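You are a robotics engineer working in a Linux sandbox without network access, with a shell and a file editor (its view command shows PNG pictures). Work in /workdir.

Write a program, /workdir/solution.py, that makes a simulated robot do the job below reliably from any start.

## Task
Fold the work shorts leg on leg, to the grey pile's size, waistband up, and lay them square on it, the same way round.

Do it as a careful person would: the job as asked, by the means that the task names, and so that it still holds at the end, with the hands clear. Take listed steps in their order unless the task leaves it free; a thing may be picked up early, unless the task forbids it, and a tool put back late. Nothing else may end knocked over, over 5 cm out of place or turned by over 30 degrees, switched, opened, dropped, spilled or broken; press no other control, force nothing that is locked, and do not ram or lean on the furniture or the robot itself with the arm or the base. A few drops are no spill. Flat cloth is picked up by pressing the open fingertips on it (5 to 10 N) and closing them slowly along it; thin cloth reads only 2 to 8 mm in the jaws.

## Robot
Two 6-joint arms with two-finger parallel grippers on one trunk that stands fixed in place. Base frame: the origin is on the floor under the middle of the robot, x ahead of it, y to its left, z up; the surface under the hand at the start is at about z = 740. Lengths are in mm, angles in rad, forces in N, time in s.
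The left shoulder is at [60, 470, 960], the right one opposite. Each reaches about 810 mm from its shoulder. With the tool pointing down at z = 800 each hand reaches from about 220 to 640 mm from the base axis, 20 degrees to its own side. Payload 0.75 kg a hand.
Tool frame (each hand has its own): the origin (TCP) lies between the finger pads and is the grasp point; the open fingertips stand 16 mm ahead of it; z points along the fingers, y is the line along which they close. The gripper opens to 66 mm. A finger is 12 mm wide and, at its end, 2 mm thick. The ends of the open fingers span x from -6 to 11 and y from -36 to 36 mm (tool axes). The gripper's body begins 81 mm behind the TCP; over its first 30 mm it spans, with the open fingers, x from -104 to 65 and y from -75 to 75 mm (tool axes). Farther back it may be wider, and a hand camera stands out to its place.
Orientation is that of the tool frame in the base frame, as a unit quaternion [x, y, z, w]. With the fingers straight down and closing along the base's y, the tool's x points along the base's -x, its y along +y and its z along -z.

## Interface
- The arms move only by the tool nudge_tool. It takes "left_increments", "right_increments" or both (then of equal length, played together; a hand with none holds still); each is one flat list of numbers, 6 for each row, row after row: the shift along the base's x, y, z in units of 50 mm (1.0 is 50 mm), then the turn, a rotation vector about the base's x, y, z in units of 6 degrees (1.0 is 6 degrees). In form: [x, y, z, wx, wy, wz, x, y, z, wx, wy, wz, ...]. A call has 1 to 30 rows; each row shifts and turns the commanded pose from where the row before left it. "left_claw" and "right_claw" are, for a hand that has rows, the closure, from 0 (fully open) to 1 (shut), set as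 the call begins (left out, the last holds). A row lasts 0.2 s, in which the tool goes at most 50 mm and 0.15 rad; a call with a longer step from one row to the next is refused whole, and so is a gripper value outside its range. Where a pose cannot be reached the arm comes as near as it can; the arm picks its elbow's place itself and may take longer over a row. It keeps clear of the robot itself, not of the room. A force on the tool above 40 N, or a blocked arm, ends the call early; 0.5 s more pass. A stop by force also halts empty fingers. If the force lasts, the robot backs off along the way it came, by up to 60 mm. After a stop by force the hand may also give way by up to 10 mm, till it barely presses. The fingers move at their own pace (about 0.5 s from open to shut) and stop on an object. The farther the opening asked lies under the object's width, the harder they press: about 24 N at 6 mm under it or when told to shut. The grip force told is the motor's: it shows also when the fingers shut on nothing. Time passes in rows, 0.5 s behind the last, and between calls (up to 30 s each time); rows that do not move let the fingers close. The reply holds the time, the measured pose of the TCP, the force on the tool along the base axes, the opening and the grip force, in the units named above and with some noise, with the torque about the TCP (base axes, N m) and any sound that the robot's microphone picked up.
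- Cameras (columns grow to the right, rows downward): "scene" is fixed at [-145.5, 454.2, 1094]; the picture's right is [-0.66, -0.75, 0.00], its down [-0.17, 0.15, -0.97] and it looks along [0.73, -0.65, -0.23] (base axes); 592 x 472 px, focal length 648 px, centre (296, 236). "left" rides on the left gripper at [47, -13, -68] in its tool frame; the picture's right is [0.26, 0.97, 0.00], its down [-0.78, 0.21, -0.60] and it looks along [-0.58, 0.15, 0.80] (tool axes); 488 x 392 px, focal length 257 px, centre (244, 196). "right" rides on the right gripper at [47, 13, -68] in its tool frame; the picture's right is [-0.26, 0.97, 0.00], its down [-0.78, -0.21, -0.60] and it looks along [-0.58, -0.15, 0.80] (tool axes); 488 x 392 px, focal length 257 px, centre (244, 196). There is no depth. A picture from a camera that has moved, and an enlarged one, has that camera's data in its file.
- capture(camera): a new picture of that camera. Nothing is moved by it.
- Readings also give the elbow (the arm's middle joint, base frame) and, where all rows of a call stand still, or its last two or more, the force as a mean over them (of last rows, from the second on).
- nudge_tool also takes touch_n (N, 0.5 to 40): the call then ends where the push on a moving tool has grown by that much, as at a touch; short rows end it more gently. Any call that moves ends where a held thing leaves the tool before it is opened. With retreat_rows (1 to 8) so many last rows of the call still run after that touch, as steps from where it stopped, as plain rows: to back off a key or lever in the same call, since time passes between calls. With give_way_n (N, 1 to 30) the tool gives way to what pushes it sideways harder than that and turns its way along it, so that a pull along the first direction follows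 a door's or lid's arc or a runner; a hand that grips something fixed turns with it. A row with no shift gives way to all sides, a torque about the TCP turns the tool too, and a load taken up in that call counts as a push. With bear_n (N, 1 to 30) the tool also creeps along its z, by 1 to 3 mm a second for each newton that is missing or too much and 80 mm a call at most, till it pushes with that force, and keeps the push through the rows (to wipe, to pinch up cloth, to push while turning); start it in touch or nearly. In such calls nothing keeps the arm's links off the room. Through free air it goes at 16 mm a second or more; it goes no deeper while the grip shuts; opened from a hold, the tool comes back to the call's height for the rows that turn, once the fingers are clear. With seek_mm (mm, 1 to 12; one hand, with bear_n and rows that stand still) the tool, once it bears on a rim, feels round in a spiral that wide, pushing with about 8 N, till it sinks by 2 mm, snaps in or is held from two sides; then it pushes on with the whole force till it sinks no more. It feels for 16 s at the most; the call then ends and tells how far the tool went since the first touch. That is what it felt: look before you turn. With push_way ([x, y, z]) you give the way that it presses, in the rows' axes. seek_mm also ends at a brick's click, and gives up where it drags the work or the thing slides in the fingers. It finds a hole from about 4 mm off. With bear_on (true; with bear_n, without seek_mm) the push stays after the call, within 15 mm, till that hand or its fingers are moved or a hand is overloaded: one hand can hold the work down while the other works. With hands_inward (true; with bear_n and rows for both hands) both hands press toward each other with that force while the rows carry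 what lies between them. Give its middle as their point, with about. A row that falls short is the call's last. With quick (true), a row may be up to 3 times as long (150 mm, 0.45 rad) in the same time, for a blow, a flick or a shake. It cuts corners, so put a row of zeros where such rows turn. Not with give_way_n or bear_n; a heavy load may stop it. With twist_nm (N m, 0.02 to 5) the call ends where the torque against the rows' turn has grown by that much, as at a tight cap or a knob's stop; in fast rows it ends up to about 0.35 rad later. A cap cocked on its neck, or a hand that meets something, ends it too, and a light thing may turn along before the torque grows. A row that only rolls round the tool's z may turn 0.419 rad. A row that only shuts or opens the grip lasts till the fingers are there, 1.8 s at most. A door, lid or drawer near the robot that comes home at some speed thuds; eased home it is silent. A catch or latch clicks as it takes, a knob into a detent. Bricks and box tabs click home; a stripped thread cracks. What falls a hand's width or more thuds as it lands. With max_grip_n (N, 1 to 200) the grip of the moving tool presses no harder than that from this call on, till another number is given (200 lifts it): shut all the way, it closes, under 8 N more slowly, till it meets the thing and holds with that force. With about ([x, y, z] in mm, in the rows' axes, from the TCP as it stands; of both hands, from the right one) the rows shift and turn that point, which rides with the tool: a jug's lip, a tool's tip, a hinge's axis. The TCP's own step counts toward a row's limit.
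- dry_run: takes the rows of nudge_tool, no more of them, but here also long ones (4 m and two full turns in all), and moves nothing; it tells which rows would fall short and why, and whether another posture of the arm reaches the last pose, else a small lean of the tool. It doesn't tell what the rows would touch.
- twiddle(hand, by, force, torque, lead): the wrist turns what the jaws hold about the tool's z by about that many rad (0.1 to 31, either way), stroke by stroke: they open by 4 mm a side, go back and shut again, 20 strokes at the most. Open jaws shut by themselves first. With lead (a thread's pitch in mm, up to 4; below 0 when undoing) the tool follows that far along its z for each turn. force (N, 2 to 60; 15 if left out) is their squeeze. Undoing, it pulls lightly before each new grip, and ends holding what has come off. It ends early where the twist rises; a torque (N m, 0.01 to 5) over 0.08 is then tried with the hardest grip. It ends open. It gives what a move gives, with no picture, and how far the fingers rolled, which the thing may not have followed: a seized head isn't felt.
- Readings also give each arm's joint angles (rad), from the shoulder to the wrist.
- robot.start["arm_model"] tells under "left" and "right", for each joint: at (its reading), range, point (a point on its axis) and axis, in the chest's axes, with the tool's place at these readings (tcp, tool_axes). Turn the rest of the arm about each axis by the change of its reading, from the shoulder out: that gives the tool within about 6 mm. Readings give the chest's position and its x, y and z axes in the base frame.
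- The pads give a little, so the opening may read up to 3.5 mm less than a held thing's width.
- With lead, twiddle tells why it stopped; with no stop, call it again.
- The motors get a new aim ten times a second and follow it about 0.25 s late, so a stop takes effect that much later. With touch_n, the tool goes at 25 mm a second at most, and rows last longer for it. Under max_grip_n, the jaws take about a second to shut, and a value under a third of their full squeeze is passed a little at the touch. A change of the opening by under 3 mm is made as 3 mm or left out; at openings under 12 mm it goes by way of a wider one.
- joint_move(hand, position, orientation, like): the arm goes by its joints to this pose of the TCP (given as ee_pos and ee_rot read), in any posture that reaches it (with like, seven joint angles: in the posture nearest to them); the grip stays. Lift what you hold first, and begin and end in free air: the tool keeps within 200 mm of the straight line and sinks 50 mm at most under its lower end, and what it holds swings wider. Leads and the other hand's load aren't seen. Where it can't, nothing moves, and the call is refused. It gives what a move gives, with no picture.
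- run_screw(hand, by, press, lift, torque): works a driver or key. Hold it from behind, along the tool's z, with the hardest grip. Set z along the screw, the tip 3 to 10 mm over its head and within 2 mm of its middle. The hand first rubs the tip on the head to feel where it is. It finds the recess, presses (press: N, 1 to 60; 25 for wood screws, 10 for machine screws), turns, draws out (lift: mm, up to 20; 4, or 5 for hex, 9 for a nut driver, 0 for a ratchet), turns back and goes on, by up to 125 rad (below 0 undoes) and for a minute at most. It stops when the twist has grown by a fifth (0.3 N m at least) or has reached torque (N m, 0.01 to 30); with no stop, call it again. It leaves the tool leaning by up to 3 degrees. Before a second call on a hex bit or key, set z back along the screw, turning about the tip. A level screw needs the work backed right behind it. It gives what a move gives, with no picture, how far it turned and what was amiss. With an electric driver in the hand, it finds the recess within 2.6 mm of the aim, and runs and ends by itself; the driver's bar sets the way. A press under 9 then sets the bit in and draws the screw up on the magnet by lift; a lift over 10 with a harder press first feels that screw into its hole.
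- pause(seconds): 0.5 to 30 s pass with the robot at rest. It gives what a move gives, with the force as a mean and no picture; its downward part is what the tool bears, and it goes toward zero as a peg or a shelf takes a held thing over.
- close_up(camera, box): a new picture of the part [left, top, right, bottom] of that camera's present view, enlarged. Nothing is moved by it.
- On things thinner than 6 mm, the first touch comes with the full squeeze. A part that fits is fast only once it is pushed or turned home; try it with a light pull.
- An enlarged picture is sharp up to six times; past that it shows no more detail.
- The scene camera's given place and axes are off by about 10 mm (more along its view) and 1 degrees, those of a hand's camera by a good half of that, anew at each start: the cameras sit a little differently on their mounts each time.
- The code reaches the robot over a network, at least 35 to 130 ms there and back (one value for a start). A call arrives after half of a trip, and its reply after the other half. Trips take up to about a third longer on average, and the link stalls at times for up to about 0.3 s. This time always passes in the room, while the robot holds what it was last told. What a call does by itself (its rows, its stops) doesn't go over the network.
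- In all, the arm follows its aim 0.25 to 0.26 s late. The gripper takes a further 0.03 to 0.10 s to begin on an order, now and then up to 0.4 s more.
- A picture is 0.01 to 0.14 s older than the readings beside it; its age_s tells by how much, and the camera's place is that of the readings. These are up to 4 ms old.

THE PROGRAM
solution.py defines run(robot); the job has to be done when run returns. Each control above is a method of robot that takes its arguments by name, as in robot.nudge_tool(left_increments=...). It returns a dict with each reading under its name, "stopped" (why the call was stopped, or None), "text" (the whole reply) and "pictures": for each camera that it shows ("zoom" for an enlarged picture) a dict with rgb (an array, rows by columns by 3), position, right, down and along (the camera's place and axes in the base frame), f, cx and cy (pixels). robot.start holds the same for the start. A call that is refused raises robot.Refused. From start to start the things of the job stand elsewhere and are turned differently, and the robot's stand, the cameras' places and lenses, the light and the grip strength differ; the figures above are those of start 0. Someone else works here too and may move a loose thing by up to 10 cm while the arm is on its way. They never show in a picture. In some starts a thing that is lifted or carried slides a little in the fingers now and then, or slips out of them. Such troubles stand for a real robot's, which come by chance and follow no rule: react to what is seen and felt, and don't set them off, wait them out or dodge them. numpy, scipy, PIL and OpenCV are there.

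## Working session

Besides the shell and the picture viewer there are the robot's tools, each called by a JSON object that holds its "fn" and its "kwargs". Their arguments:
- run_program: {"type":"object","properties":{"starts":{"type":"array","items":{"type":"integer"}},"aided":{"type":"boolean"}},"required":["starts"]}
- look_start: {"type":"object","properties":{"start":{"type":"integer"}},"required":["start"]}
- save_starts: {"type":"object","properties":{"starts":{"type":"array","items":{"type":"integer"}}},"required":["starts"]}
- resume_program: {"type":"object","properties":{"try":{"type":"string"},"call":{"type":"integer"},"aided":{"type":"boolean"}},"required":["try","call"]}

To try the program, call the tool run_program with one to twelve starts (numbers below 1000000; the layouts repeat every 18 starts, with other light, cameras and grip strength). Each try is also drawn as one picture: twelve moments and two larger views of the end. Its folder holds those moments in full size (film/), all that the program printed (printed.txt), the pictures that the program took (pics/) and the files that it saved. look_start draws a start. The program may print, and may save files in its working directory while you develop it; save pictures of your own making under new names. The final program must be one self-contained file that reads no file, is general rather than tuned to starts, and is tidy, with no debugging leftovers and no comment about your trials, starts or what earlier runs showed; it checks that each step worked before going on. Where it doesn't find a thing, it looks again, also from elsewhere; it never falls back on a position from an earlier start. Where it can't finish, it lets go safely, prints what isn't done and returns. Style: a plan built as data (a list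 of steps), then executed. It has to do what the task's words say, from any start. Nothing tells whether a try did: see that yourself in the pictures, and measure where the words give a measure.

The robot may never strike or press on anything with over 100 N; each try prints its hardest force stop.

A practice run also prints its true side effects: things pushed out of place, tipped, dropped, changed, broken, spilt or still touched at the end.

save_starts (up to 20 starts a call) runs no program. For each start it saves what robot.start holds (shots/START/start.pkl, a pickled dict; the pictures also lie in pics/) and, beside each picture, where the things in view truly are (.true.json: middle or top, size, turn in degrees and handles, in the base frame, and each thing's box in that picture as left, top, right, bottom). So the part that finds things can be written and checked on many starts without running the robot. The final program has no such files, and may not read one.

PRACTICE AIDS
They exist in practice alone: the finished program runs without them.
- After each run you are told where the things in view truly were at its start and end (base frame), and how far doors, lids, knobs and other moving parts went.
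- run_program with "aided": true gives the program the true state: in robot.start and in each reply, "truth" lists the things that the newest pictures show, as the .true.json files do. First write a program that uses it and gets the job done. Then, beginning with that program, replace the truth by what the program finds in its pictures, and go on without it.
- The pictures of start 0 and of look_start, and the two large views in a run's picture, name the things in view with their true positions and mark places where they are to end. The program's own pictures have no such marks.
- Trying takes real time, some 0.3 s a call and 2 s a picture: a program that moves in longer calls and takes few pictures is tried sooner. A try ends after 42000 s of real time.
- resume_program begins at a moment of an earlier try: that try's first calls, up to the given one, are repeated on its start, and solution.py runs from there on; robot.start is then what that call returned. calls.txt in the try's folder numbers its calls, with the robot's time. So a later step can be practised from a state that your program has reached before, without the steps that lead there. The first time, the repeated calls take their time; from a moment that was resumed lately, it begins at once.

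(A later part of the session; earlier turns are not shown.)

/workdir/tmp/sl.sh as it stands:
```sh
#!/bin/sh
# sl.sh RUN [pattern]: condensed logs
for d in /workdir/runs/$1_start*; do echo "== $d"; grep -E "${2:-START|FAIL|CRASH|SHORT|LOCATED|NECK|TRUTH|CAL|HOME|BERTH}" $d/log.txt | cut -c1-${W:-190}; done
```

```bash
cd /workdir; sed -n 790,1149p dev/sol.py
```

```text
            for hand in (RIGHT, LEFT):
                for place, spot, spin in SURVEY_VIEWS[hand]:
                    poses = (camera_pose(hand, place, spot, spin + change) for change in sorted(range(-90, 91, 10), key=abs))
                    arms.swing(hand, *next(pose for pose in poses if reachable(hand, *pose, 590)))
                    views.append(arms.snap(hand))
                arms.tints[hand] = wood_tint([view for view in views if view.hand == hand])
                if hand == RIGHT:
                    arms.rest(RIGHT)
            errors, self.shorts, agreement = calibrate(views, arms.tints)
            if min(agreement) > 0.4:
                arms.errors = errors
                return
        raise Unfinished("the open shorts were not found")

    def find_pile(self):
        """Finds the pile beside the shorts and chooses the berth where both hands can load it."""
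        self.pile = self.arms.locate(LEFT, PILE, Frame(*self.shorts.to_base([210, 490]), 0))[0]
        self.home = self.pile
        self.berth = best_goal(self.pile, berths(0))

    def close_legs(self):
        """Slides the left leg over until its inner edge meets the right leg's."""
        arms = self.arms
        for _ in range(3):
            shorts = self.shorts
            start, rotation = shorts.at(45, 85), fingers_down(shorts.angle, -10)
            if arms.lower({LEFT: (start, rotation)}, (OPEN_SHORTS, shorts)):
                break
            self.shorts = arms.locate(LEFT, OPEN_SHORTS, shorts)[0]
        else:
            raise Unfinished("the left leg is out of reach")
        slid = -arms.slide(LEFT, [[(start - (LEG_GAP + 8) * shorts.left, rotation)]], 7) @ shorts.left
        if slid < LEG_GAP - 8:
            raise Unfinished("the legs could not be brought together")
        self.junction = shorts.at(43, -slid / 2)

    def pinch_hem(self):
        """Pinches both legs where they meet. The left camera checks that the left leg follows the lifting hand."""
        arms, shorts = self.arms, self.shorts
        station = {RIGHT: (self.junction, fingers_down(shorts.angle - 8, -18))}

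        def left_edge():
            return edge_place(shorts, arms.edges(LEFT, OPEN_SHORTS), 1, 1, (15, 115), 215)

        arms.aim(LEFT, shorts.to_base(list(product((20, 120, 260), (190, 240, 290, 380)))), 1080)
        for _ in range(3):
            if not arms.lower(station):
                raise Unfinished("the hem is out of reach")
            arms.pinch([RIGHT], HEM_FORCE)
            before = left_edge()
            arms.pick_up([RIGHT])
            after = left_edge()
            if arms.width(RIGHT) > HEM_BITE and (None in (before, after) or before - after > 5):
                return
            arms.unpinch(station, HEM_FORCE)
        raise Unfinished("the two legs could not be pinched together")

    def lift_hem(self):
        """Lifts the hem, which draws the waistband within the left hand's reach."""
        arms = self.arms
        arms.rest(LEFT)
        within_reach = SHOULDER[LEFT][0] + np.sqrt(690 ** 2 - (SHOULDER[LEFT][1] - self.shorts.origin[1]) ** 2)
        height = np.clip(980 + (555 - within_reach) / 1.17, 940, 1030)
        high = {RIGHT: stretched(RIGHT, (235, max(self.junction[1], 20), height), leaned(fingers_down(0), 15, 90))}
        arms.move([{RIGHT: (at_height(self.junction, 840), arms.pose(RIGHT)[1])}, high], step=25)
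        arms.settle(high, 8)
        self.check_hold([RIGHT], "the hem")

    def check_hold(self, hands, what):
        if any(self.arms.width(hand) < 1.5 for hand in hands):
            raise Unfinished(f"{what} slipped out of the fingers")

    def find_waistband(self):
        arms = self.arms
        hem = arms.tip(RIGHT)
        guess = Frame(hem[0] + 325, self.shorts.origin[1], 0)
        ends = [(x, y) for x in (-110, -60, -10) for y in (-220, -180, 180, 220)] + [(-30, 0), (30, 0)]
        for height in (1120, 1170, 1080, 1140):
            arms.aim(LEFT, guess.to_base(ends), height, elsewhere=True)
            for _ in range(3):
                neck = waistband_middle(*arms.edges(LEFT, OPEN_SHORTS), hem)
                if neck is None:
                    break
                excess = level_distance(neck.origin, SHOULDER[LEFT]) - 706
                if excess < 0 or arms.tip(RIGHT)[2] > 1060:
                    return neck
                arms.lift([RIGHT], min(excess + 20, 60))
        raise Unfinished("the waistband was not found")

    def pinch_waistband(self):
        """Pinches the front and the back of the waistband in their middle with the left hand."""
        arms = self.arms
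        for claw, depth in ((0.25, 30), (0.0, 36), (0.0, 42)):
            neck = self.find_waistband()
            point = neck.at(-depth, 0)
            arms.shift({RIGHT: [np.array([25, 0, -25])]})
            for skew in (0, -12, -24, -36):
                rotation = level_grip(LEFT, point, neck.angle + skew, skews=range(0, -31, -5))
                if rotation is not None and arms.lower({LEFT: (point, rotation)}, claw=claw):
                    break
            else:
                raise Unfinished("the waistband is out of reach")
            arms.pinch([LEFT], NECK_FORCE)
            arms.pick_up([LEFT])
            self.check_hold([RIGHT], "the hem")
            if arms.width(LEFT) > NECK_BITE:
                return
            arms.move([{LEFT: (point + [0, 0, 8], rotation)}], step=15)
            arms.hold([LEFT], 2, claw=0)
            arms.lift([LEFT], 100)
            arms.shift({RIGHT: [np.array([-25, 0, 25])]})
        raise Unfinished("the waistband could not be pinched")

    def lay_leg_on_leg(self):
        """Lets the halves hang back to back and lays them down sideways, outer edge first."""
        arms = self.arms
        pile = self.pile.to_base(PILE.points)
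        for angle in LAY_ANGLE - np.arange(5):
            line = Frame(249, -22 + 0.3 * self.shorts.origin[1], angle + 7)
            if np.linalg.norm(pile - line.to_base([RIDGE, 0]), axis=1).min() > 55:
                break
        travel = heading(angle + 104)
        ends = {RIGHT: line.at(0, 0, BENCH), LEFT: line.at(RIDGE, 0, BENCH)}

        def station(number):
            tips = {hand: ends[hand] - travel * SIDE_LAY[hand][number][0] + UP * SIDE_LAY[hand][number][1]
                    for hand in HANDS}
            return {RIGHT: stretched(RIGHT, tips[RIGHT], fingers_down(line.angle, -3 * number)),
                    LEFT: stretched(LEFT, tips[LEFT], leaned(fingers_down(line.angle - 10), 30, bearing(-travel)))}

        neck, hanging = arms.tip(LEFT), station(0)
        raised = {LEFT: stretched(LEFT, at_height(neck, 980), fingers_down(8)),
                  RIGHT: stretched(RIGHT, (260, neck[1] - 170, 1045), fingers_down(20))}
        waist_high = {hand: stretched(hand, hanging[hand][0] + offset, hanging[hand][1])
                      for hand, offset in ((LEFT, [0, 0, 135] - 30 * line.ahead), (RIGHT, [0, 0, -20] - 20 * line.ahead))}
        arms.move([raised, waist_high], step=22, wait=3)
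        arms.tighten(HANDS)
        arms.move([hanging], step=22)
        arms.settle(hanging, 8)
        arms.hold(HANDS, 4)
        self.check_hold(HANDS, "the shorts")
        arms.follow([station(number) for number in range(1, 5)], step=16)
        arms.move([station(5)], step=12)
        arms.hold(HANDS, 2, claw=0.6)
        arms.shift({RIGHT: [heading(angle + 62) * 28], LEFT: [travel * 22 + [0, 0, 26]]}, step=15)
        arms.shift({RIGHT: [np.array([10, 10, 120])], LEFT: [np.array([0, 0, 100])]})
        arms.hold(HANDS, 1, claw=0)
        arms.rest(LEFT)
        self.shorts, _ = arms.locate(RIGHT, HALVED_SHORTS, Frame.through((40, -70), line.origin, angle))

    def parking_place(self):
        """The nearest place for the halved shorts that is clear of the pile's berth and of other things."""
        arms, line = self.arms, Frame(*self.berth.origin, PARK_ANGLE)
        aside = clearance(line, self.berth) - 20
        places = [Frame(*line.to_base([ahead, aside]), PARK_ANGLE) for ahead in range(-300, -80, 4)]
        places = [place for place in places if 568 < level_distance(place.at(215, -243), SHOULDER[RIGHT]) < 612]
        arms.aim(RIGHT, places[0].to_base(list(product((-20, 40, 200), (-150, -250, -340)))), 1080)
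        clutter = arms.clutter(RIGHT)

        def covered(place):
            return (abs(place.to_local(clutter) - (146, -225)) < (154, 115)).all(1).sum() // 5

        return min(places, key=covered)

    def make_room(self):
        """Slides the halved shorts out of the pile's berth; a short stroke back takes out the bend that this makes."""
        arms, place = self.arms, self.parking_place()

        def turn_missed(contact):
            middle = (self.shorts.angle + place.angle) / 2
            way = turned(place.to_base(contact) - self.shorts.to_base(contact), -middle)
            arm = np.subtract(contact, (228, -142))
            turn = np.degrees((arm[0] * way[1] - arm[1] * way[0]) / (165 ** 2 + arm @ arm))
            return abs(self.shorts.angle + turn - place.angle)

        for _ in range(3):
            contact = min(((x, -215) for x in range(100, 301, 5)), key=turn_missed)
            start, end = self.shorts.at(*contact, CLOTH + 3), place.at(*contact, CLOTH + 3)
            points = [*np.linspace(start, end - OVERSHOOT * place.left, 4), end + 3 * place.left]
            yaws = [*np.linspace(self.shorts.angle, place.angle, 4), place.angle]
            path = [(point, level_grip(RIGHT, point, yaw, range(10, 56, 2))) for point, yaw in zip(points, yaws)]
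            if any(rotation is None for _, rotation in path):
                break
            if arms.lower({RIGHT: path[0]}, (HALVED_SHORTS, self.shorts)):
                arms.slide(RIGHT, [path[1:-1], path[-1:]], TOW_FORCE)
            self.shorts, _ = arms.locate(RIGHT, HALVED_SHORTS, place)
            if clearance(self.shorts, self.berth) > 4:
                return
        raise Unfinished("there is no room for the pile beside the shorts")

    def push(self, frames, offsets):
        """Pushes the pile through frames with the left hand's open fingertips, which glide on the bench."""
        arms = self.arms
        way = int(np.sign(frames[-1].origin[1] - frames[0].origin[1]))
        edge = PUSHED_EDGE[way]
        along = np.clip((offsets.min() + offsets.max()) / 2 - 5, edge.least, edge.most)

        def pose(frame, gap=0):
            tip = frame.at(along, -way * (edge.distance + gap), BENCH)
            rotations = [fingers_down(frame.angle + edge.skew + 90 * way, lean) for lean in range(edge.lean, -21, -2)]
            return tip, next((r for r in rotations if reachable(LEFT, tip, r, 588)), rotations[-1])

        if arms.lower({LEFT: pose(frames[0], gap=22)}, (PILE, self.pile) if self.top is PILE else None):
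            arms.slide(LEFT, [[pose(frame) for frame in frames]], 2, frames[-1].left * -way * 15)
        else:
            arms.lift([LEFT], 100)

    def push_pile(self, goals):
        """Pushes the pile in stages toward the best of some goals, each of which has a cost, and looks after each."""
        way = int(np.sign(goals[0][0].origin[1] - self.pile.origin[1]))
        for _ in range(5):
            pile = self.pile
            nearest = min((goal for goal, _ in goals),
                          key=lambda goal: abs(goal.to_local(pile.origin)[0]) + 2 * abs(goal.angle - pile.angle))
            distance = way * pile.to_local(nearest.origin)[1]
            if distance < 16:
                break
            straight = Frame(*pile.to_base(turned([0, way * distance], PUSHED_EDGE[way].slant)), pile.angle)
            frames, offsets = push_path(pile, best_goal(pile, goals) if distance > 75 else straight)
            count = 5 if distance > 220 or distance > 150 and np.ptp(offsets) > 56 else 9
            self.push(frames[:count], offsets[:count])
            seen = self.arms.locate(LEFT, self.top, frames[count - 1], views=1)[0]
            self.pile = Frame(*seen.to_base(self.seat.origin), seen.angle + self.seat.angle)

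    def fetch_pile(self):
        """Slides the pile to its berth."""
        arms, berth = self.arms, self.berth
        arms.rest(RIGHT)
        self.home = self.pile = arms.locate(LEFT, PILE, self.pile)[0]
        goals = [goal for goal in berths(berth.angle) if clearance(self.shorts, goal[0]) > 2]
        self.push_pile(goals)
        if np.linalg.norm(self.pile.origin - berth.origin) > 60:
            raise Unfinished("the pile did not reach the middle of the bench")

    def fold_station(self, depth):
        """Looks at the halved shorts and gives the poses for pinching both ends of the second fold line."""
        shorts, edges = self.arms.locate(RIGHT, HALVED_SHORTS, self.shorts)

        def edge(axis, sign, span, expected):
            place = edge_place(shorts, edges, axis, sign, span, expected)
            return expected if place is None else place

        fold = edge(0, 1, (-150, -20), LENGTH) - FOLDED_LENGTH
        seam, outer = edge(1, 1, (fold, fold + 90), 0), edge(1, -1, (fold - 20, fold + 45), -283)
        self.shorts, self.fold = shorts, Frame(*shorts.to_base([fold, seam]), shorts.angle + FOLD_SLANT)
        self.grips = {LEFT: -SEAM_DEPTH, RIGHT: outer + depth - seam}
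        station = {}
        for hand, leans in ((RIGHT, range(PICK_LEAN, 0, -2)), (LEFT, range(18, 50, 2))):
            point, yaw = self.fold.at(0, self.grips[hand], CLOTH + 4), self.fold.angle + 90 * SIDE[hand]
            station[hand] = point, level_grip(hand, point, yaw, leans, range(0, -25 * SIDE[hand], -2 * SIDE[hand]))
            if station[hand][1] is None:
                raise Unfinished("the fold line is out of reach")
            self.skews[hand] = wrapped(bearing(station[hand][1].apply([0, 1, 0])) - 90 - yaw)
        return station

    def pinch_fold_line(self):
        """Pinches both plies at both ends of the second fold line."""
        arms = self.arms
        for depth in EDGE_DEPTHS:
            arms.rest(LEFT)
            station = self.fold_station(depth)
            if arms.lower(station, (HALVED_SHORTS, self.shorts)):
                arms.pinch(HANDS, FOLD_FORCE)
                arms.pick_up(HANDS)
                if all(arms.width(hand) > FOLD_BITE for hand in HANDS):
                    return
                arms.unpinch(station, FOLD_FORCE)
        raise Unfinished("the fold line could not be pinched")

    def lay_on_pile(self):
        """Lifts the shorts by the fold line and drapes them on the pile, waistband first."""
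        arms, pile = self.arms, self.pile
        drop = FOLDED_LENGTH - HALF_OPENING

        def station(frame, x, z, aside=0, roll=0, leans=(0, 24)):
            for short in range(0, 60, 4):
                poses = {hand: carrying(hand, frame.at(x, SEAM_AT + self.grips[hand] - aside - short, z),
                                        frame.angle + self.skews[hand], lean, roll) for hand, lean in zip(HANDS, leans)}
                if poses[RIGHT] and poses[LEFT]:
                    return poses
            raise Unfinished("the pile is out of reach")

        def laying(height, behind=0, aside=0):
            return station(pile, WAIST_AT - drop + height + behind, PILE_TOP + LAY_HEIGHT + height, aside,
                           LAY_ROLL * (1 - height / drop))

        here = Frame.through((0, SEAM_AT + self.grips[LEFT]), arms.tip(LEFT), self.fold.angle)
        hanging = laying(drop + 12, LAY_PATH[0][1] - 12, LAY_PATH[0][2])
        arms.move([station(here, 0, z, leans=(18, 30)) for z in (900, PILE_TOP + drop + 45)], step=25)
        arms.tighten(HANDS)
        arms.move([hanging], step=20)
        arms.settle(hanging, 5)
        arms.hold(HANDS, 6)
        self.check_hold(HANDS, "the shorts")
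        arms.follow([laying(*waypoint) for waypoint in LAY_PATH], step=14)
        arms.move([laying(0)], step=10)
        arms.settle(laying(0), 5)
        arms.hold(HANDS, 2, claw=0.7)
        back = -pile.ahead * 28
        arms.shift({hand: [back + [0, 0, 8], back + [0, 0, 130]] for hand in HANDS}, step=14)
        arms.hold(HANDS, 1, claw=0)
        arms.rest(RIGHT)

    def inspect_stack(self):
        """Measures how the folded shorts lie on the pile."""
        shorts, edges = self.arms.locate(LEFT, FOLDED_SHORTS, self.pile)
        points = edges[0][FOLDED_SHORTS.match(shorts, *edges, 40)[1]]
        self.top, self.seat = FOLDED_SHORTS, Frame(*shorts.to_local(self.pile.origin), self.pile.angle - shorts.angle)
        overhang = np.percentile((abs(self.pile.to_local(points)) - PILE_HALF_SIZE).max(1), 97)
        if overhang > 20 or np.linalg.norm(self.seat.origin) > 25 or abs(self.seat.angle) > 8:
            print("Not done: the shorts lie on the pile, but not square within its edges.")

    def return_pile(self):
        """Slides the loaded pile back to where it stood, but clear of the robot and of the bench's edge."""
        home = self.home
        goals = [(Frame(*(home.origin + (dx, -4)), home.angle + turn), 2 * abs(dx + 3) + abs(turn))
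                 for dx in range(-19, 38, 4) for turn in range(-16, 17, 2)]
        self.push_pile([goal for goal in goals if rearmost(goal[0]) > PLATFORM_CLEAR])
        if np.linalg.norm(self.pile.origin - home.origin) > 45:
            raise Unfinished("the pile is not back in its place")

    def withdraw(self):
        """Sets down anything held and takes both hands clear."""
        arms = self.arms
        holding = [hand for hand in HANDS if arms.width(hand) < 20]
        if holding:
            height = max(0, min(arms.tip(hand)[2] for hand in holding) - 850)
            arms.shift({hand: [-height * UP] for hand in holding})
        arms.hold(HANDS, 3, claw=0)
        for hand in HANDS:
            with suppress(arms.robot.Refused):
                arms.rest(hand)


PLAN = [
    ("find the shorts", Job.survey),
    ("find the pile", Job.find_pile),
    ("bring the legs together", Job.close_legs),
    ("take the hem", Job.pinch_hem),
    ("lift the hem", Job.lift_hem),
    ("take the waistband", Job.pinch_waistband),
    ("lay leg on leg", Job.lay_leg_on_leg),
    ("make room for the pile", Job.make_room),
    ("fetch the pile", Job.fetch_pile),
    ("take the second fold line", Job.pinch_fold_line),
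    ("lay the shorts on the pile", Job.lay_on_pile),
    ("check the stack", Job.inspect_stack),
    ("put the pile back", Job.return_pile),
]


def run(robot):
    job = Job(robot)
    for number, (_, step) in enumerate(PLAN):
        try:
            step(job)
        except (Unfinished, robot.Refused) as trouble:
            print(f"Stopped: {trouble}. Not done:", "; ".join(name for name, _ in PLAN[number:]))
            break
    job.withdraw()
```

View /workdir/tmp/m1.png

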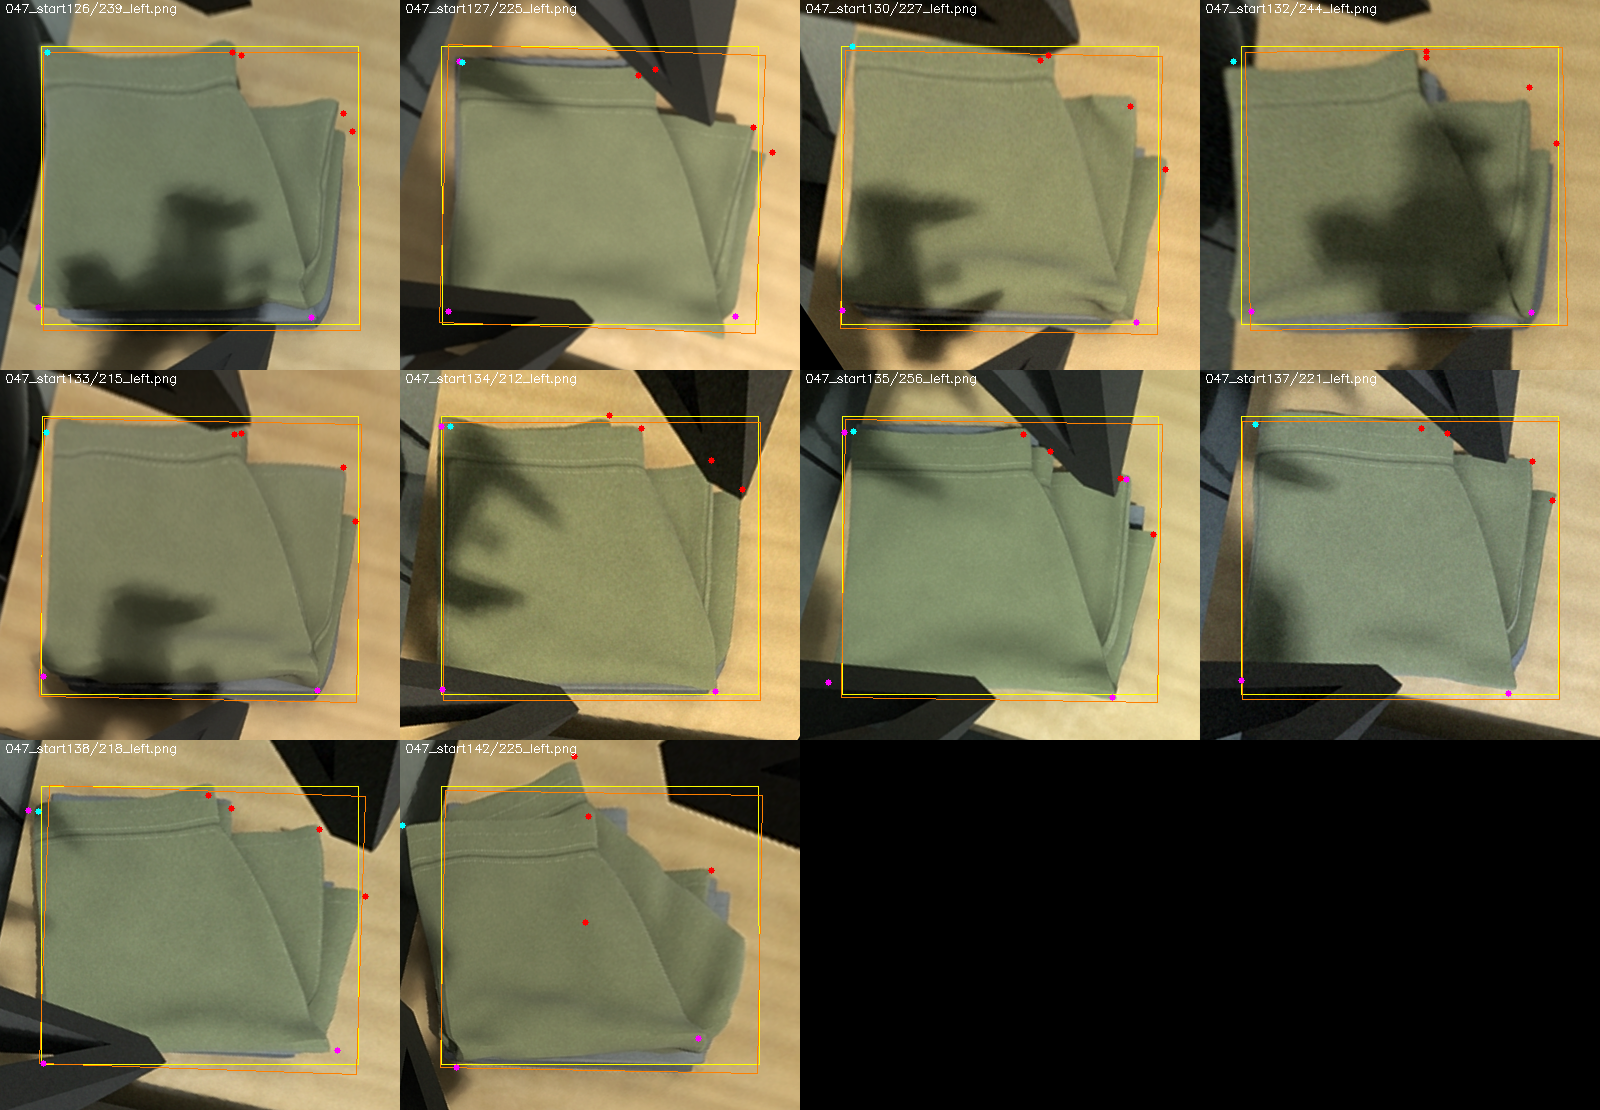

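```bash
cd /workdir; cat tmp/gv.py | head -40; python3 tmp/gv.py "lay_leg_on_leg make_room" runs/047_start131 runs/047_start139 runs/047_start142 runs/047_start138; tmp/sl.sh 047_start139 "" 2>/dev/null | head -5; sed -n '/STEP pinch_waistband/,/STEP make_room/p' runs/047_start139/log.txt | cut -c1-260
```

```text
"""gv.py STEPS RUNDIR... : right-camera top views in the garment's true frame (hem corner mean / neck), with ideal outline"""
import sys,re; sys.path.insert(0,'/workdir/tmp')
from pv import *
ims=[]
for d in sys.argv[2:]:
    C=[c for c in caps('runs/'+d) if c['cam']=='right' and c['right_ee_pos'][2]>930]
    H=re.findall(r'HALVED \(([-\d.]+),([-\d.]+),([-\d.]+)\)',open('runs/'+d+'/log.txt').read())
    for st in sys.argv[1].split():
        L=[c for c in C if c['step']==st]; F=Frame(*map(float,H[0 if st=='lay_leg_on_leg' else -1]))
        box=(-30,520,-350,60); s=1.5
        im=top(L[0],F,746,box,s); o=np.array(HALVED_OUTLINE,float)
        cv2.polylines(im,[np.rint(np.c_[(box[3]-o[:,1])/s,(box[1]-o[:,0])/s]).astype('i4')],True,(0,0,255),1); ims.append(im)
save(ims,6)
== /workdir/runs/047_start139_start*Traceback (most recent call last):
  File "/workdir/tmp/gv.py", line 6, in <module>
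    C=[c for c in caps('runs/'+d) if c['cam']=='right' and c['right_ee_pos'][2]>930]
                  ~~~~^^^^^^^^^^^
  File "/workdir/tmp/pv.py", line 9, in caps
    C=[json.loads(l) for l in open(d+'/caps.jsonl')]; F=[f for f in sorted(glob.glob(d+'/pics/*.png')) if not os.path.basename(f).startswith('000')]
                              ~~~~^^^^^^^^^^^^^^^^^
FileNotFoundError: [Errno 2] No such file or directory: 'runs/runs/047_start131/caps.jsonl'
```

View /workdir/tmp/m1.png

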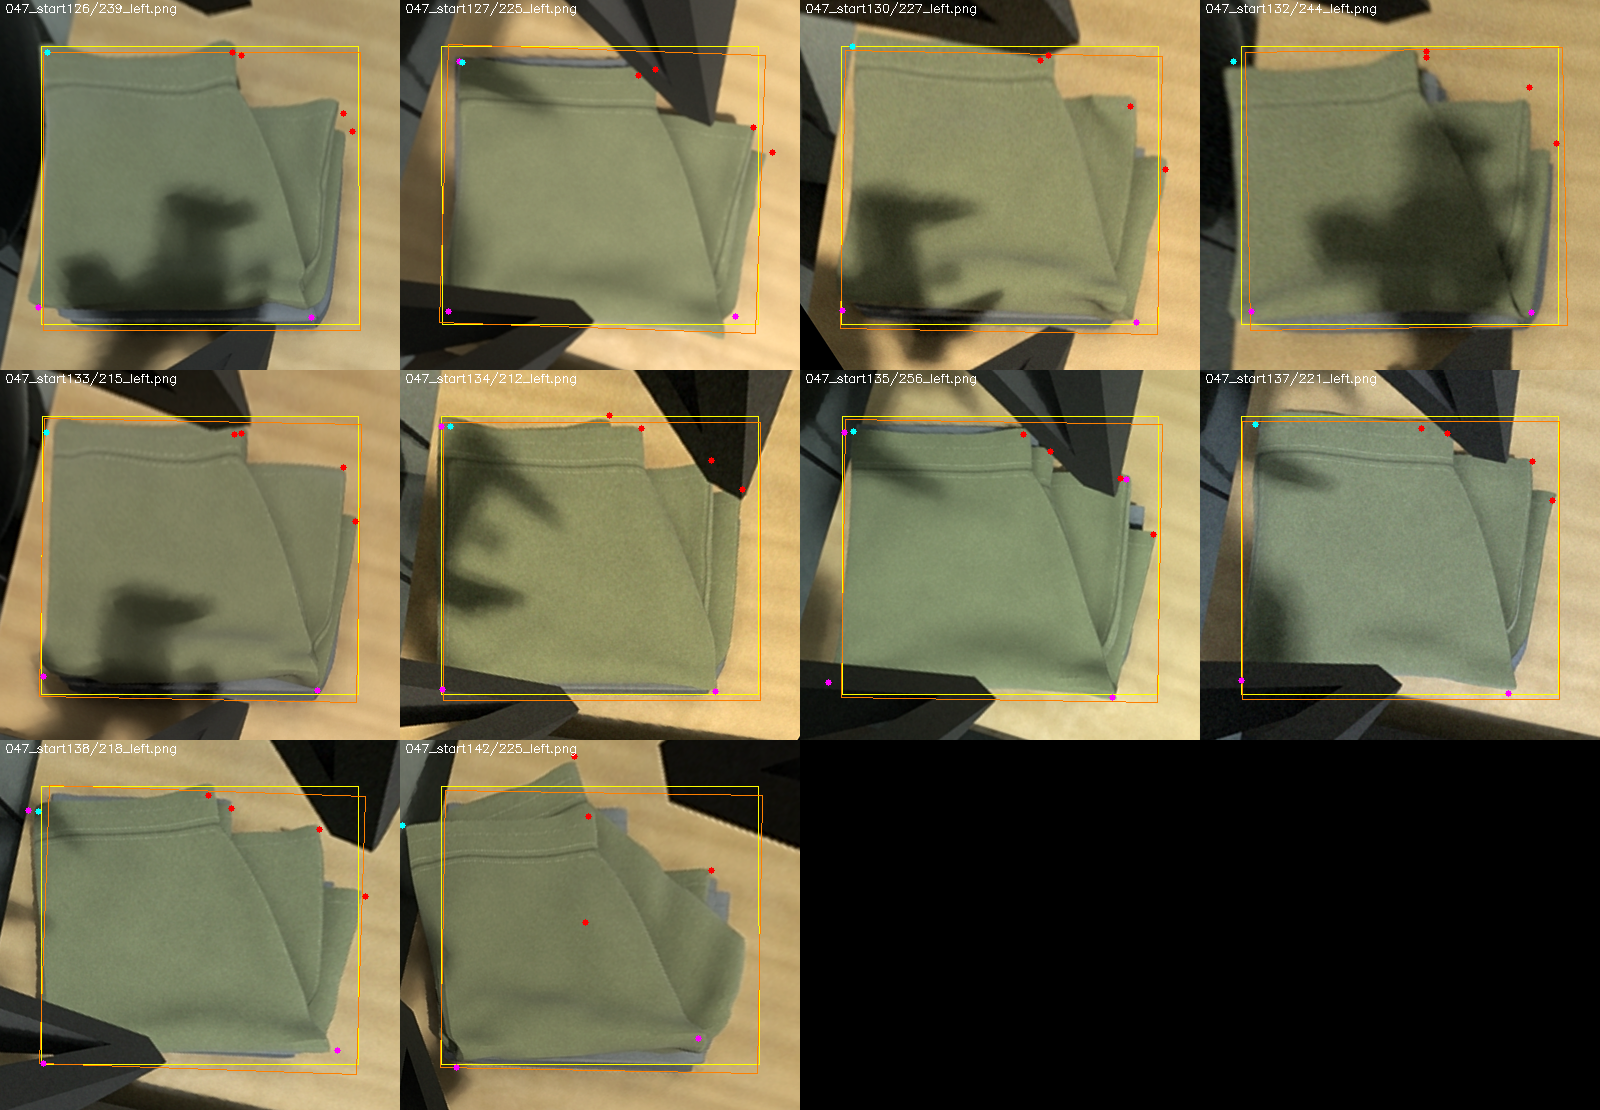

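```bash
cd /workdir; python3 tmp/gv.py "lay_leg_on_leg make_room" 047_start131 047_start139 047_start142 047_start138 047_start127 047_start135; grep -n STEP runs/047_start139/log.txt | head -20; cat tmp/sl.sh
```

```text
2:STEP 0 survey after call 0
16:STEP 1 find_pile after call 22
24:STEP 2 close_legs after call 26
34:STEP 3 pinch_hem after call 33
53:STEP 4 lift_hem after call 48
59:STEP 5 pinch_waistband after call 52
81:STEP 6 lay_leg_on_leg after call 70
109:STEP 7 make_room after call 93
134:STEP 8 fetch_pile after call 112
173:STEP 9 pinch_fold_line after call 138
#!/bin/sh
# sl.sh RUN [pattern]: condensed logs
for d in /workdir/runs/$1_start*; do echo "== $d"; grep -E "${2:-START|FAIL|CRASH|SHORT|LOCATED|NECK|TRUTH|CAL|HOME|BERTH}" $d/log.txt | cut -c1-${W:-190}; done
```

View /workdir/tmp/m1.png

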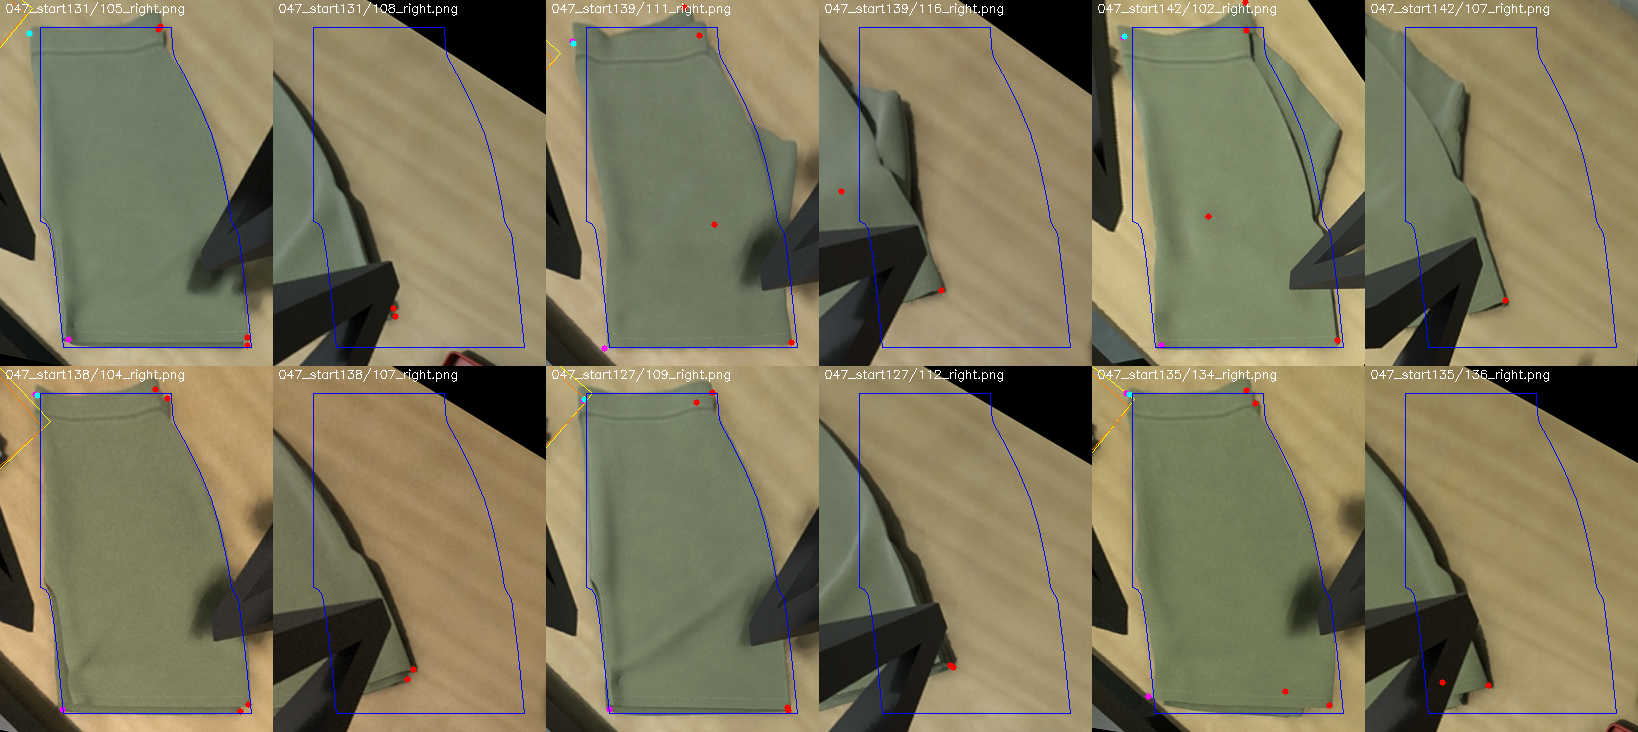

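```bash
cd /workdir; sed -n 34,108p runs/047_start139/log.txt | cut -c1-200 | grep -v LOCATED
```

```text
STEP 3 pinch_hem after call 33
#34 t=54 j  l [341.8 283.9 977.5] F=[ 1. -4.  1.] w=65.9 g=0.1 
#35 t=55 j  r [228.2 -38.9 844.9] F=[-1. -2.  1.] w=65.9 g=0.0 
#36 t=56 n right_claw=0.0 r [235.1 -29.9 793.9] F=[1. 0. 1.] w=65.9 g=0.1 
#37 t=57 n  r [232.8 -33.3 756.2] F=[0. 1. 2.] w=65.9 g=0.0 
   settled r want [231.4 -33.4 756. ] err [1.4 0.  0.2] [ 0.1  0.2 -0.3]
   lowered True
#38 t=61 n bear_n=18 r [233.5 -32.  743.4] F=[-2. -5. 17.] w=65.9 g=0.1 roll=0.4 M=-0.54 
#39 t=62 n bear_n=18 r [234.3 -30.5 743.3] F=[-2. -6. 17.] w=65.9 g=0.0 roll=-0.5 M=0.33 
#40 t=67 n right_claw=1,bear_n=18,max_grip_n=19 r [234.8 -25.6 743.3] F=[-0. -0. 19.] w=5.8 g=24.0 roll=0.1 M=-0.05 
#41 t=67 n right_claw=1,max_grip_n=18 r [234.8 -25.6 743.3] F=[ 0. -0. 20.] w=5.8 g=20.1 
#42 t=69 n right_claw=1,max_grip_n=200 r [234.9 -25.4 743.3] F=[ 1.  0. 20.] w=5.0 g=33.2 
   EDGE (1, 1, (15, 115), 215) 231.50829759187127
#44 t=70 n  r [230.2 -36.9 760.6] F=[ 2.  2. -2.] w=4.3 g=32.7 
#45 t=71 n  r [234.6 -28.  784.2] F=[ 0.  0. -3.] w=4.3 g=32.9 
#46 t=73 n right_claw=1,max_grip_n=18 r [234.3 -27.5 785.4] F=[ 1. -0. -2.] w=5.4 g=19.4 
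#47 t=73 n right_claw=1,max_grip_n=200 r [234.2 -27.2 785.8] F=[ 1.  0. -3.] w=4.3 g=33.6 
   PICKED [4.3]
   EDGE (1, 1, (15, 115), 215) 223.952298686764
STEP 4 lift_hem after call 48
#49 t=76 j  l [327.4 470.3 991.2] F=[ 0.  0. -2.] w=65.9 g=0.0 
#50 t=78 n  r [239.5  23.2 965.8] F=[ 1.  1. -3.] w=4.3 g=33.0 
#51 t=79 n  r [235.9  22.8 976.1] F=[ 2.  6. -1.] w=4.3 g=32.7 
   settled r want [235.   20.  971.6] err [0.9 2.8 4.4] [ 0.6 -0.4  0.1]
   TRUTH the hem [[208, 80, 741], [128, 60, 756], [559, 179, 746], [474, -189, 749]] neck [570.0, -18.0, 742.0] top 996.0 open 0.55 piles [(336.0, 491.0, 2.0), (329.0, 496.0, -1.0)]
STEP 5 pinch_waistband after call 52
#53 t=82 j  l [523.   -8.1 961.3] F=[-5.  4. -2.] w=65.9 g=0.0 
#55 t=83 n  r [234.6  21.3 993.5] F=[ 1.  1. -4.] w=4.3 g=33.2 
   NECK (554,-21,-15.8)
   TRUTH  [[247, 75, 743], [141, 14, 756], [537, 179, 746], [451, -184, 749]] neck [554.0, -17.0, 742.0] top 1014.0 open 0.49 piles [(336.0, 491.0, 2.0), (329.0, 496.0, -1.0)]
#57 t=85 n  r [258.5  21.6 989.7] F=[-0. -1.  0.] w=4.3 g=32.8 
#58 t=87 j  l [522.6  -9.4 839.2] F=[-5.  5.  1.] w=65.9 g=0.0 
#59 t=88 n left_claw=0.25 l [523.5 -10.6 790.2] F=[-4.  4.  1.] w=50.0 g=0.0 
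#60 t=89 n  l [524.5 -14.2 758.1] F=[-4.  4.  2.] w=50.0 g=0.2 
   settled l want [525.6 -12.8 756. ] err [-1.1 -1.4  2.1] [-0.3 -0.  -0.5]
   lowered True
#61 t=92 n bear_n=16 l [531.8 -21.4 749.1] F=[-5.  5. 16.] w=49.3 g=0.3 roll=-0.7 M=0.39 
#62 t=94 n bear_n=16 l [532.9 -22.4 749.1] F=[-6.  7. 16.] w=49.3 g=0.7 roll=0.3 M=0.09 
#63 t=97 n left_claw=1,bear_n=16,max_grip_n=19 l [535.2 -23.9 749. ] F=[-3.  3. 17.] w=5.4 g=16.4 roll=-0.2 M=-0.01 
#64 t=98 n left_claw=1,max_grip_n=18 l [535.2 -23.9 749. ] F=[-2.  5. 17.] w=5.4 g=17.1 
#65 t=99 n left_claw=1,max_grip_n=200 l [535.3 -24.1 749.1] F=[ 0. -1. 16.] w=5.0 g=32.8 
#66 t=100 n  l [524.5 -12.6 750.2] F=[ 6. -7. -2.] w=4.7 g=33.2 
#67 t=101 n  l [531.9 -21.6 783.6] F=[ 0.  0. -2.] w=4.7 g=32.9 
#68 t=103 n left_claw=1,max_grip_n=18 l [532.7 -22.6 787. ] F=[ 1. -2. -2.] w=5.0 g=17.8 
#69 t=104 n left_claw=1,max_grip_n=200 l [533.5 -23.2 787.9] F=[ 5. -6. -2.] w=4.7 g=32.9 
   PICKED [4.7]
   TRUTH the hem [[268, 86, 741], [141, 15, 753], [554, 140, 745], [469, -164, 749]] neck [564.0, -34.0, 802.0] top 1006.0 open 0.43 piles [(336.0, 491.0, 2.0), (329.0, 496.0, -1.0)]
STEP 6 lay_leg_on_leg after call 70
#71 t=110 n  l [ 686.5  103.7 1137.2] F=[-8.  1. -5.] w=4.7 g=33.0 r [ 510.5 -217.3 1028.6] F=[-4.  0. -2.] w=4.3 g=33.0 
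#72 t=111 n left_claw=1,max_grip_n=18 l [ 687.1  104.8 1137.2] F=[-6.  1. -4.] w=5.0 g=17.8 r [ 510.6 -217.3 1028.6] F=[0. 1. 0.] w=5.0 g=18.8 
#73 t=113 n left_claw=1,max_grip_n=200 l [ 687.2  104.5 1136.7] F=[-2. -2. -2.] w=4.7 g=33.0 r [ 510.6 -216.9 1028.4] F=[1. 3. 0.] w=4.3 g=33.0 
#74 t=115 n  l [ 700.6  136.6 1002.3] F=[-1. -5.  2.] w=4.7 g=32.3 r [ 528.2 -206.7 1046.1] F=[-4.  1. -5.] w=4.3 g=33.4 
#75 t=116 n  l [703.3 139.7 985.1] F=[-9. -4. -1.] w=4.7 g=32.9 
#76 t=117 n  l [706.9 141.6 989. ] F=[-10.  -5.  -1.] w=4.7 g=32.4 r [ 528.3 -203.9 1042.4] F=[ 7. 10. -0.] w=4.3 g=32.9 
#77 t=117 n  l [707.4 142.8 989.9] F=[-7. -8. -0.] w=4.7 g=32.9 r [ 527.6 -204.1 1042.9] F=[ 2.  9. -5.] w=4.3 g=33.0 
#78 t=118 n  l [707.6 142.8 990.9] F=[-10. -10.  -1.] w=4.7 g=33.0 r [ 527.  -205.1 1047.3] F=[ 8. 14. -1.] w=4.3 g=33.4 
   settled r want [ 529.2 -211.1 1048. ] err [-2.2  6.  -0.7] [0.  0.2 0.8] l want [710.8 153.6 990. ] err [ -3.2 -10.8   0.9] [-0.2  0.2 -0.8]
#79 t=120 n  l [707.8 143.  991.1] F=[ -9. -10.  -0.] w=4.7 g=32.7 r [ 527.1 -205.1 1047.5] F=[ 9. 14. -2.] w=4.3 g=33.4 
   TRUTH the shorts [[475, -229, 800], [492, -54, 748], [732, 169, 817], [714, 130, 823]] neck [730.0, 178.0, 1003.0] top 1061.0 open 0.16 piles [(336.0, 491.0, 2.0), (329.0, 496.0, -1.0)]
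   PROBE hang     waist [34, -9, -174] [-8, -11, -168] neck [41, -3, 11] hem [-44, 34, -247] [117, 100, -299] span 396 w 4.7 4.3
#82 t=121 n  l [695.5 136.2 959.6] F=[ 0. -2. -1.] w=4.7 g=32.4 r [ 519.8 -200.7 1023.7] F=[-1.  2. -3.] w=4.0 g=33.2 stopped in row 5 (left hand): the arm was blocked; the commanded pose is now the m
#83 t=127 n  l [523.1 265.2 786.8] F=[ 0. -6. -2.] w=4.7 g=33.3 r [274.6 -45.8 796.4] F=[2. 1. 0.] w=4.0 g=33.0 
#84 t=129 n  l [519.5 279.1 767.2] F=[-3. -6.  1.] w=4.7 g=32.8 r [255.6 -21.3 752.5] F=[3. 1. 0.] w=4.0 g=33.7 
#85 t=130 n left_claw=0.6 l [530.6 306.1 767.2] F=[0. 0. 0.] w=26.6 g=0.0 r [244.6 -19.4 751. ] F=[ 1. -0.  1.] w=25.9 g=0.0 
#86 t=131 n  l [510.4 315.1 784.9] F=[ 3. -1. -2.] w=26.6 g=0.1 r [237.9   3.6 747.7] F=[-2. -5.  1.] w=25.9 g=0.0 
#87 t=133 n  l [506.4 318.  878.1] F=[-0. -0. -2.] w=26.6 g=0.0 r [246.4  14.4 851.4] F=[ 0.  0. -1.] w=25.9 g=0.1 
#88 t=134 n left_claw=0 l [506.5 317.2 880.1] F=[ 2. -0. -1.] w=65.9 g=0.1 r [247.1  14.9 855.2] F=[ 2.  1. -2.] w=65.9 g=0.0 
#89 t=136 j  l [331.3 469.1 995.4] F=[ 2. -0.  1.] w=65.9 g=0.1 
#90 t=138 j  r [ 332.9  -85.3 1033.1] F=[3. 4. 1.] w=65.9 g=0.0 
   fit green 730 (193,-4,46.2) 0.71
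#92 t=140 j  r [406.5  27.2 988.9] F=[ 0. -0.  1.] w=65.9 g=0.1 
   fit green 1482 (195,-1,44.8) 0.77
   TRUTH  [[416, -215, 745], [461, -8, 742], [660, 252, 744], [647, 207, 758]] neck [505.0, 333.0, 770.0] top 777.0 open 0.52 piles [(336.0, 491.0, 2.0), (329.0, 496.0, -1.0)]
   HALVED (195,-1,44.8) [[6, -308], [184, -192], [509, -148], [468, -171]] neck [456.  18.] top 777.0
```

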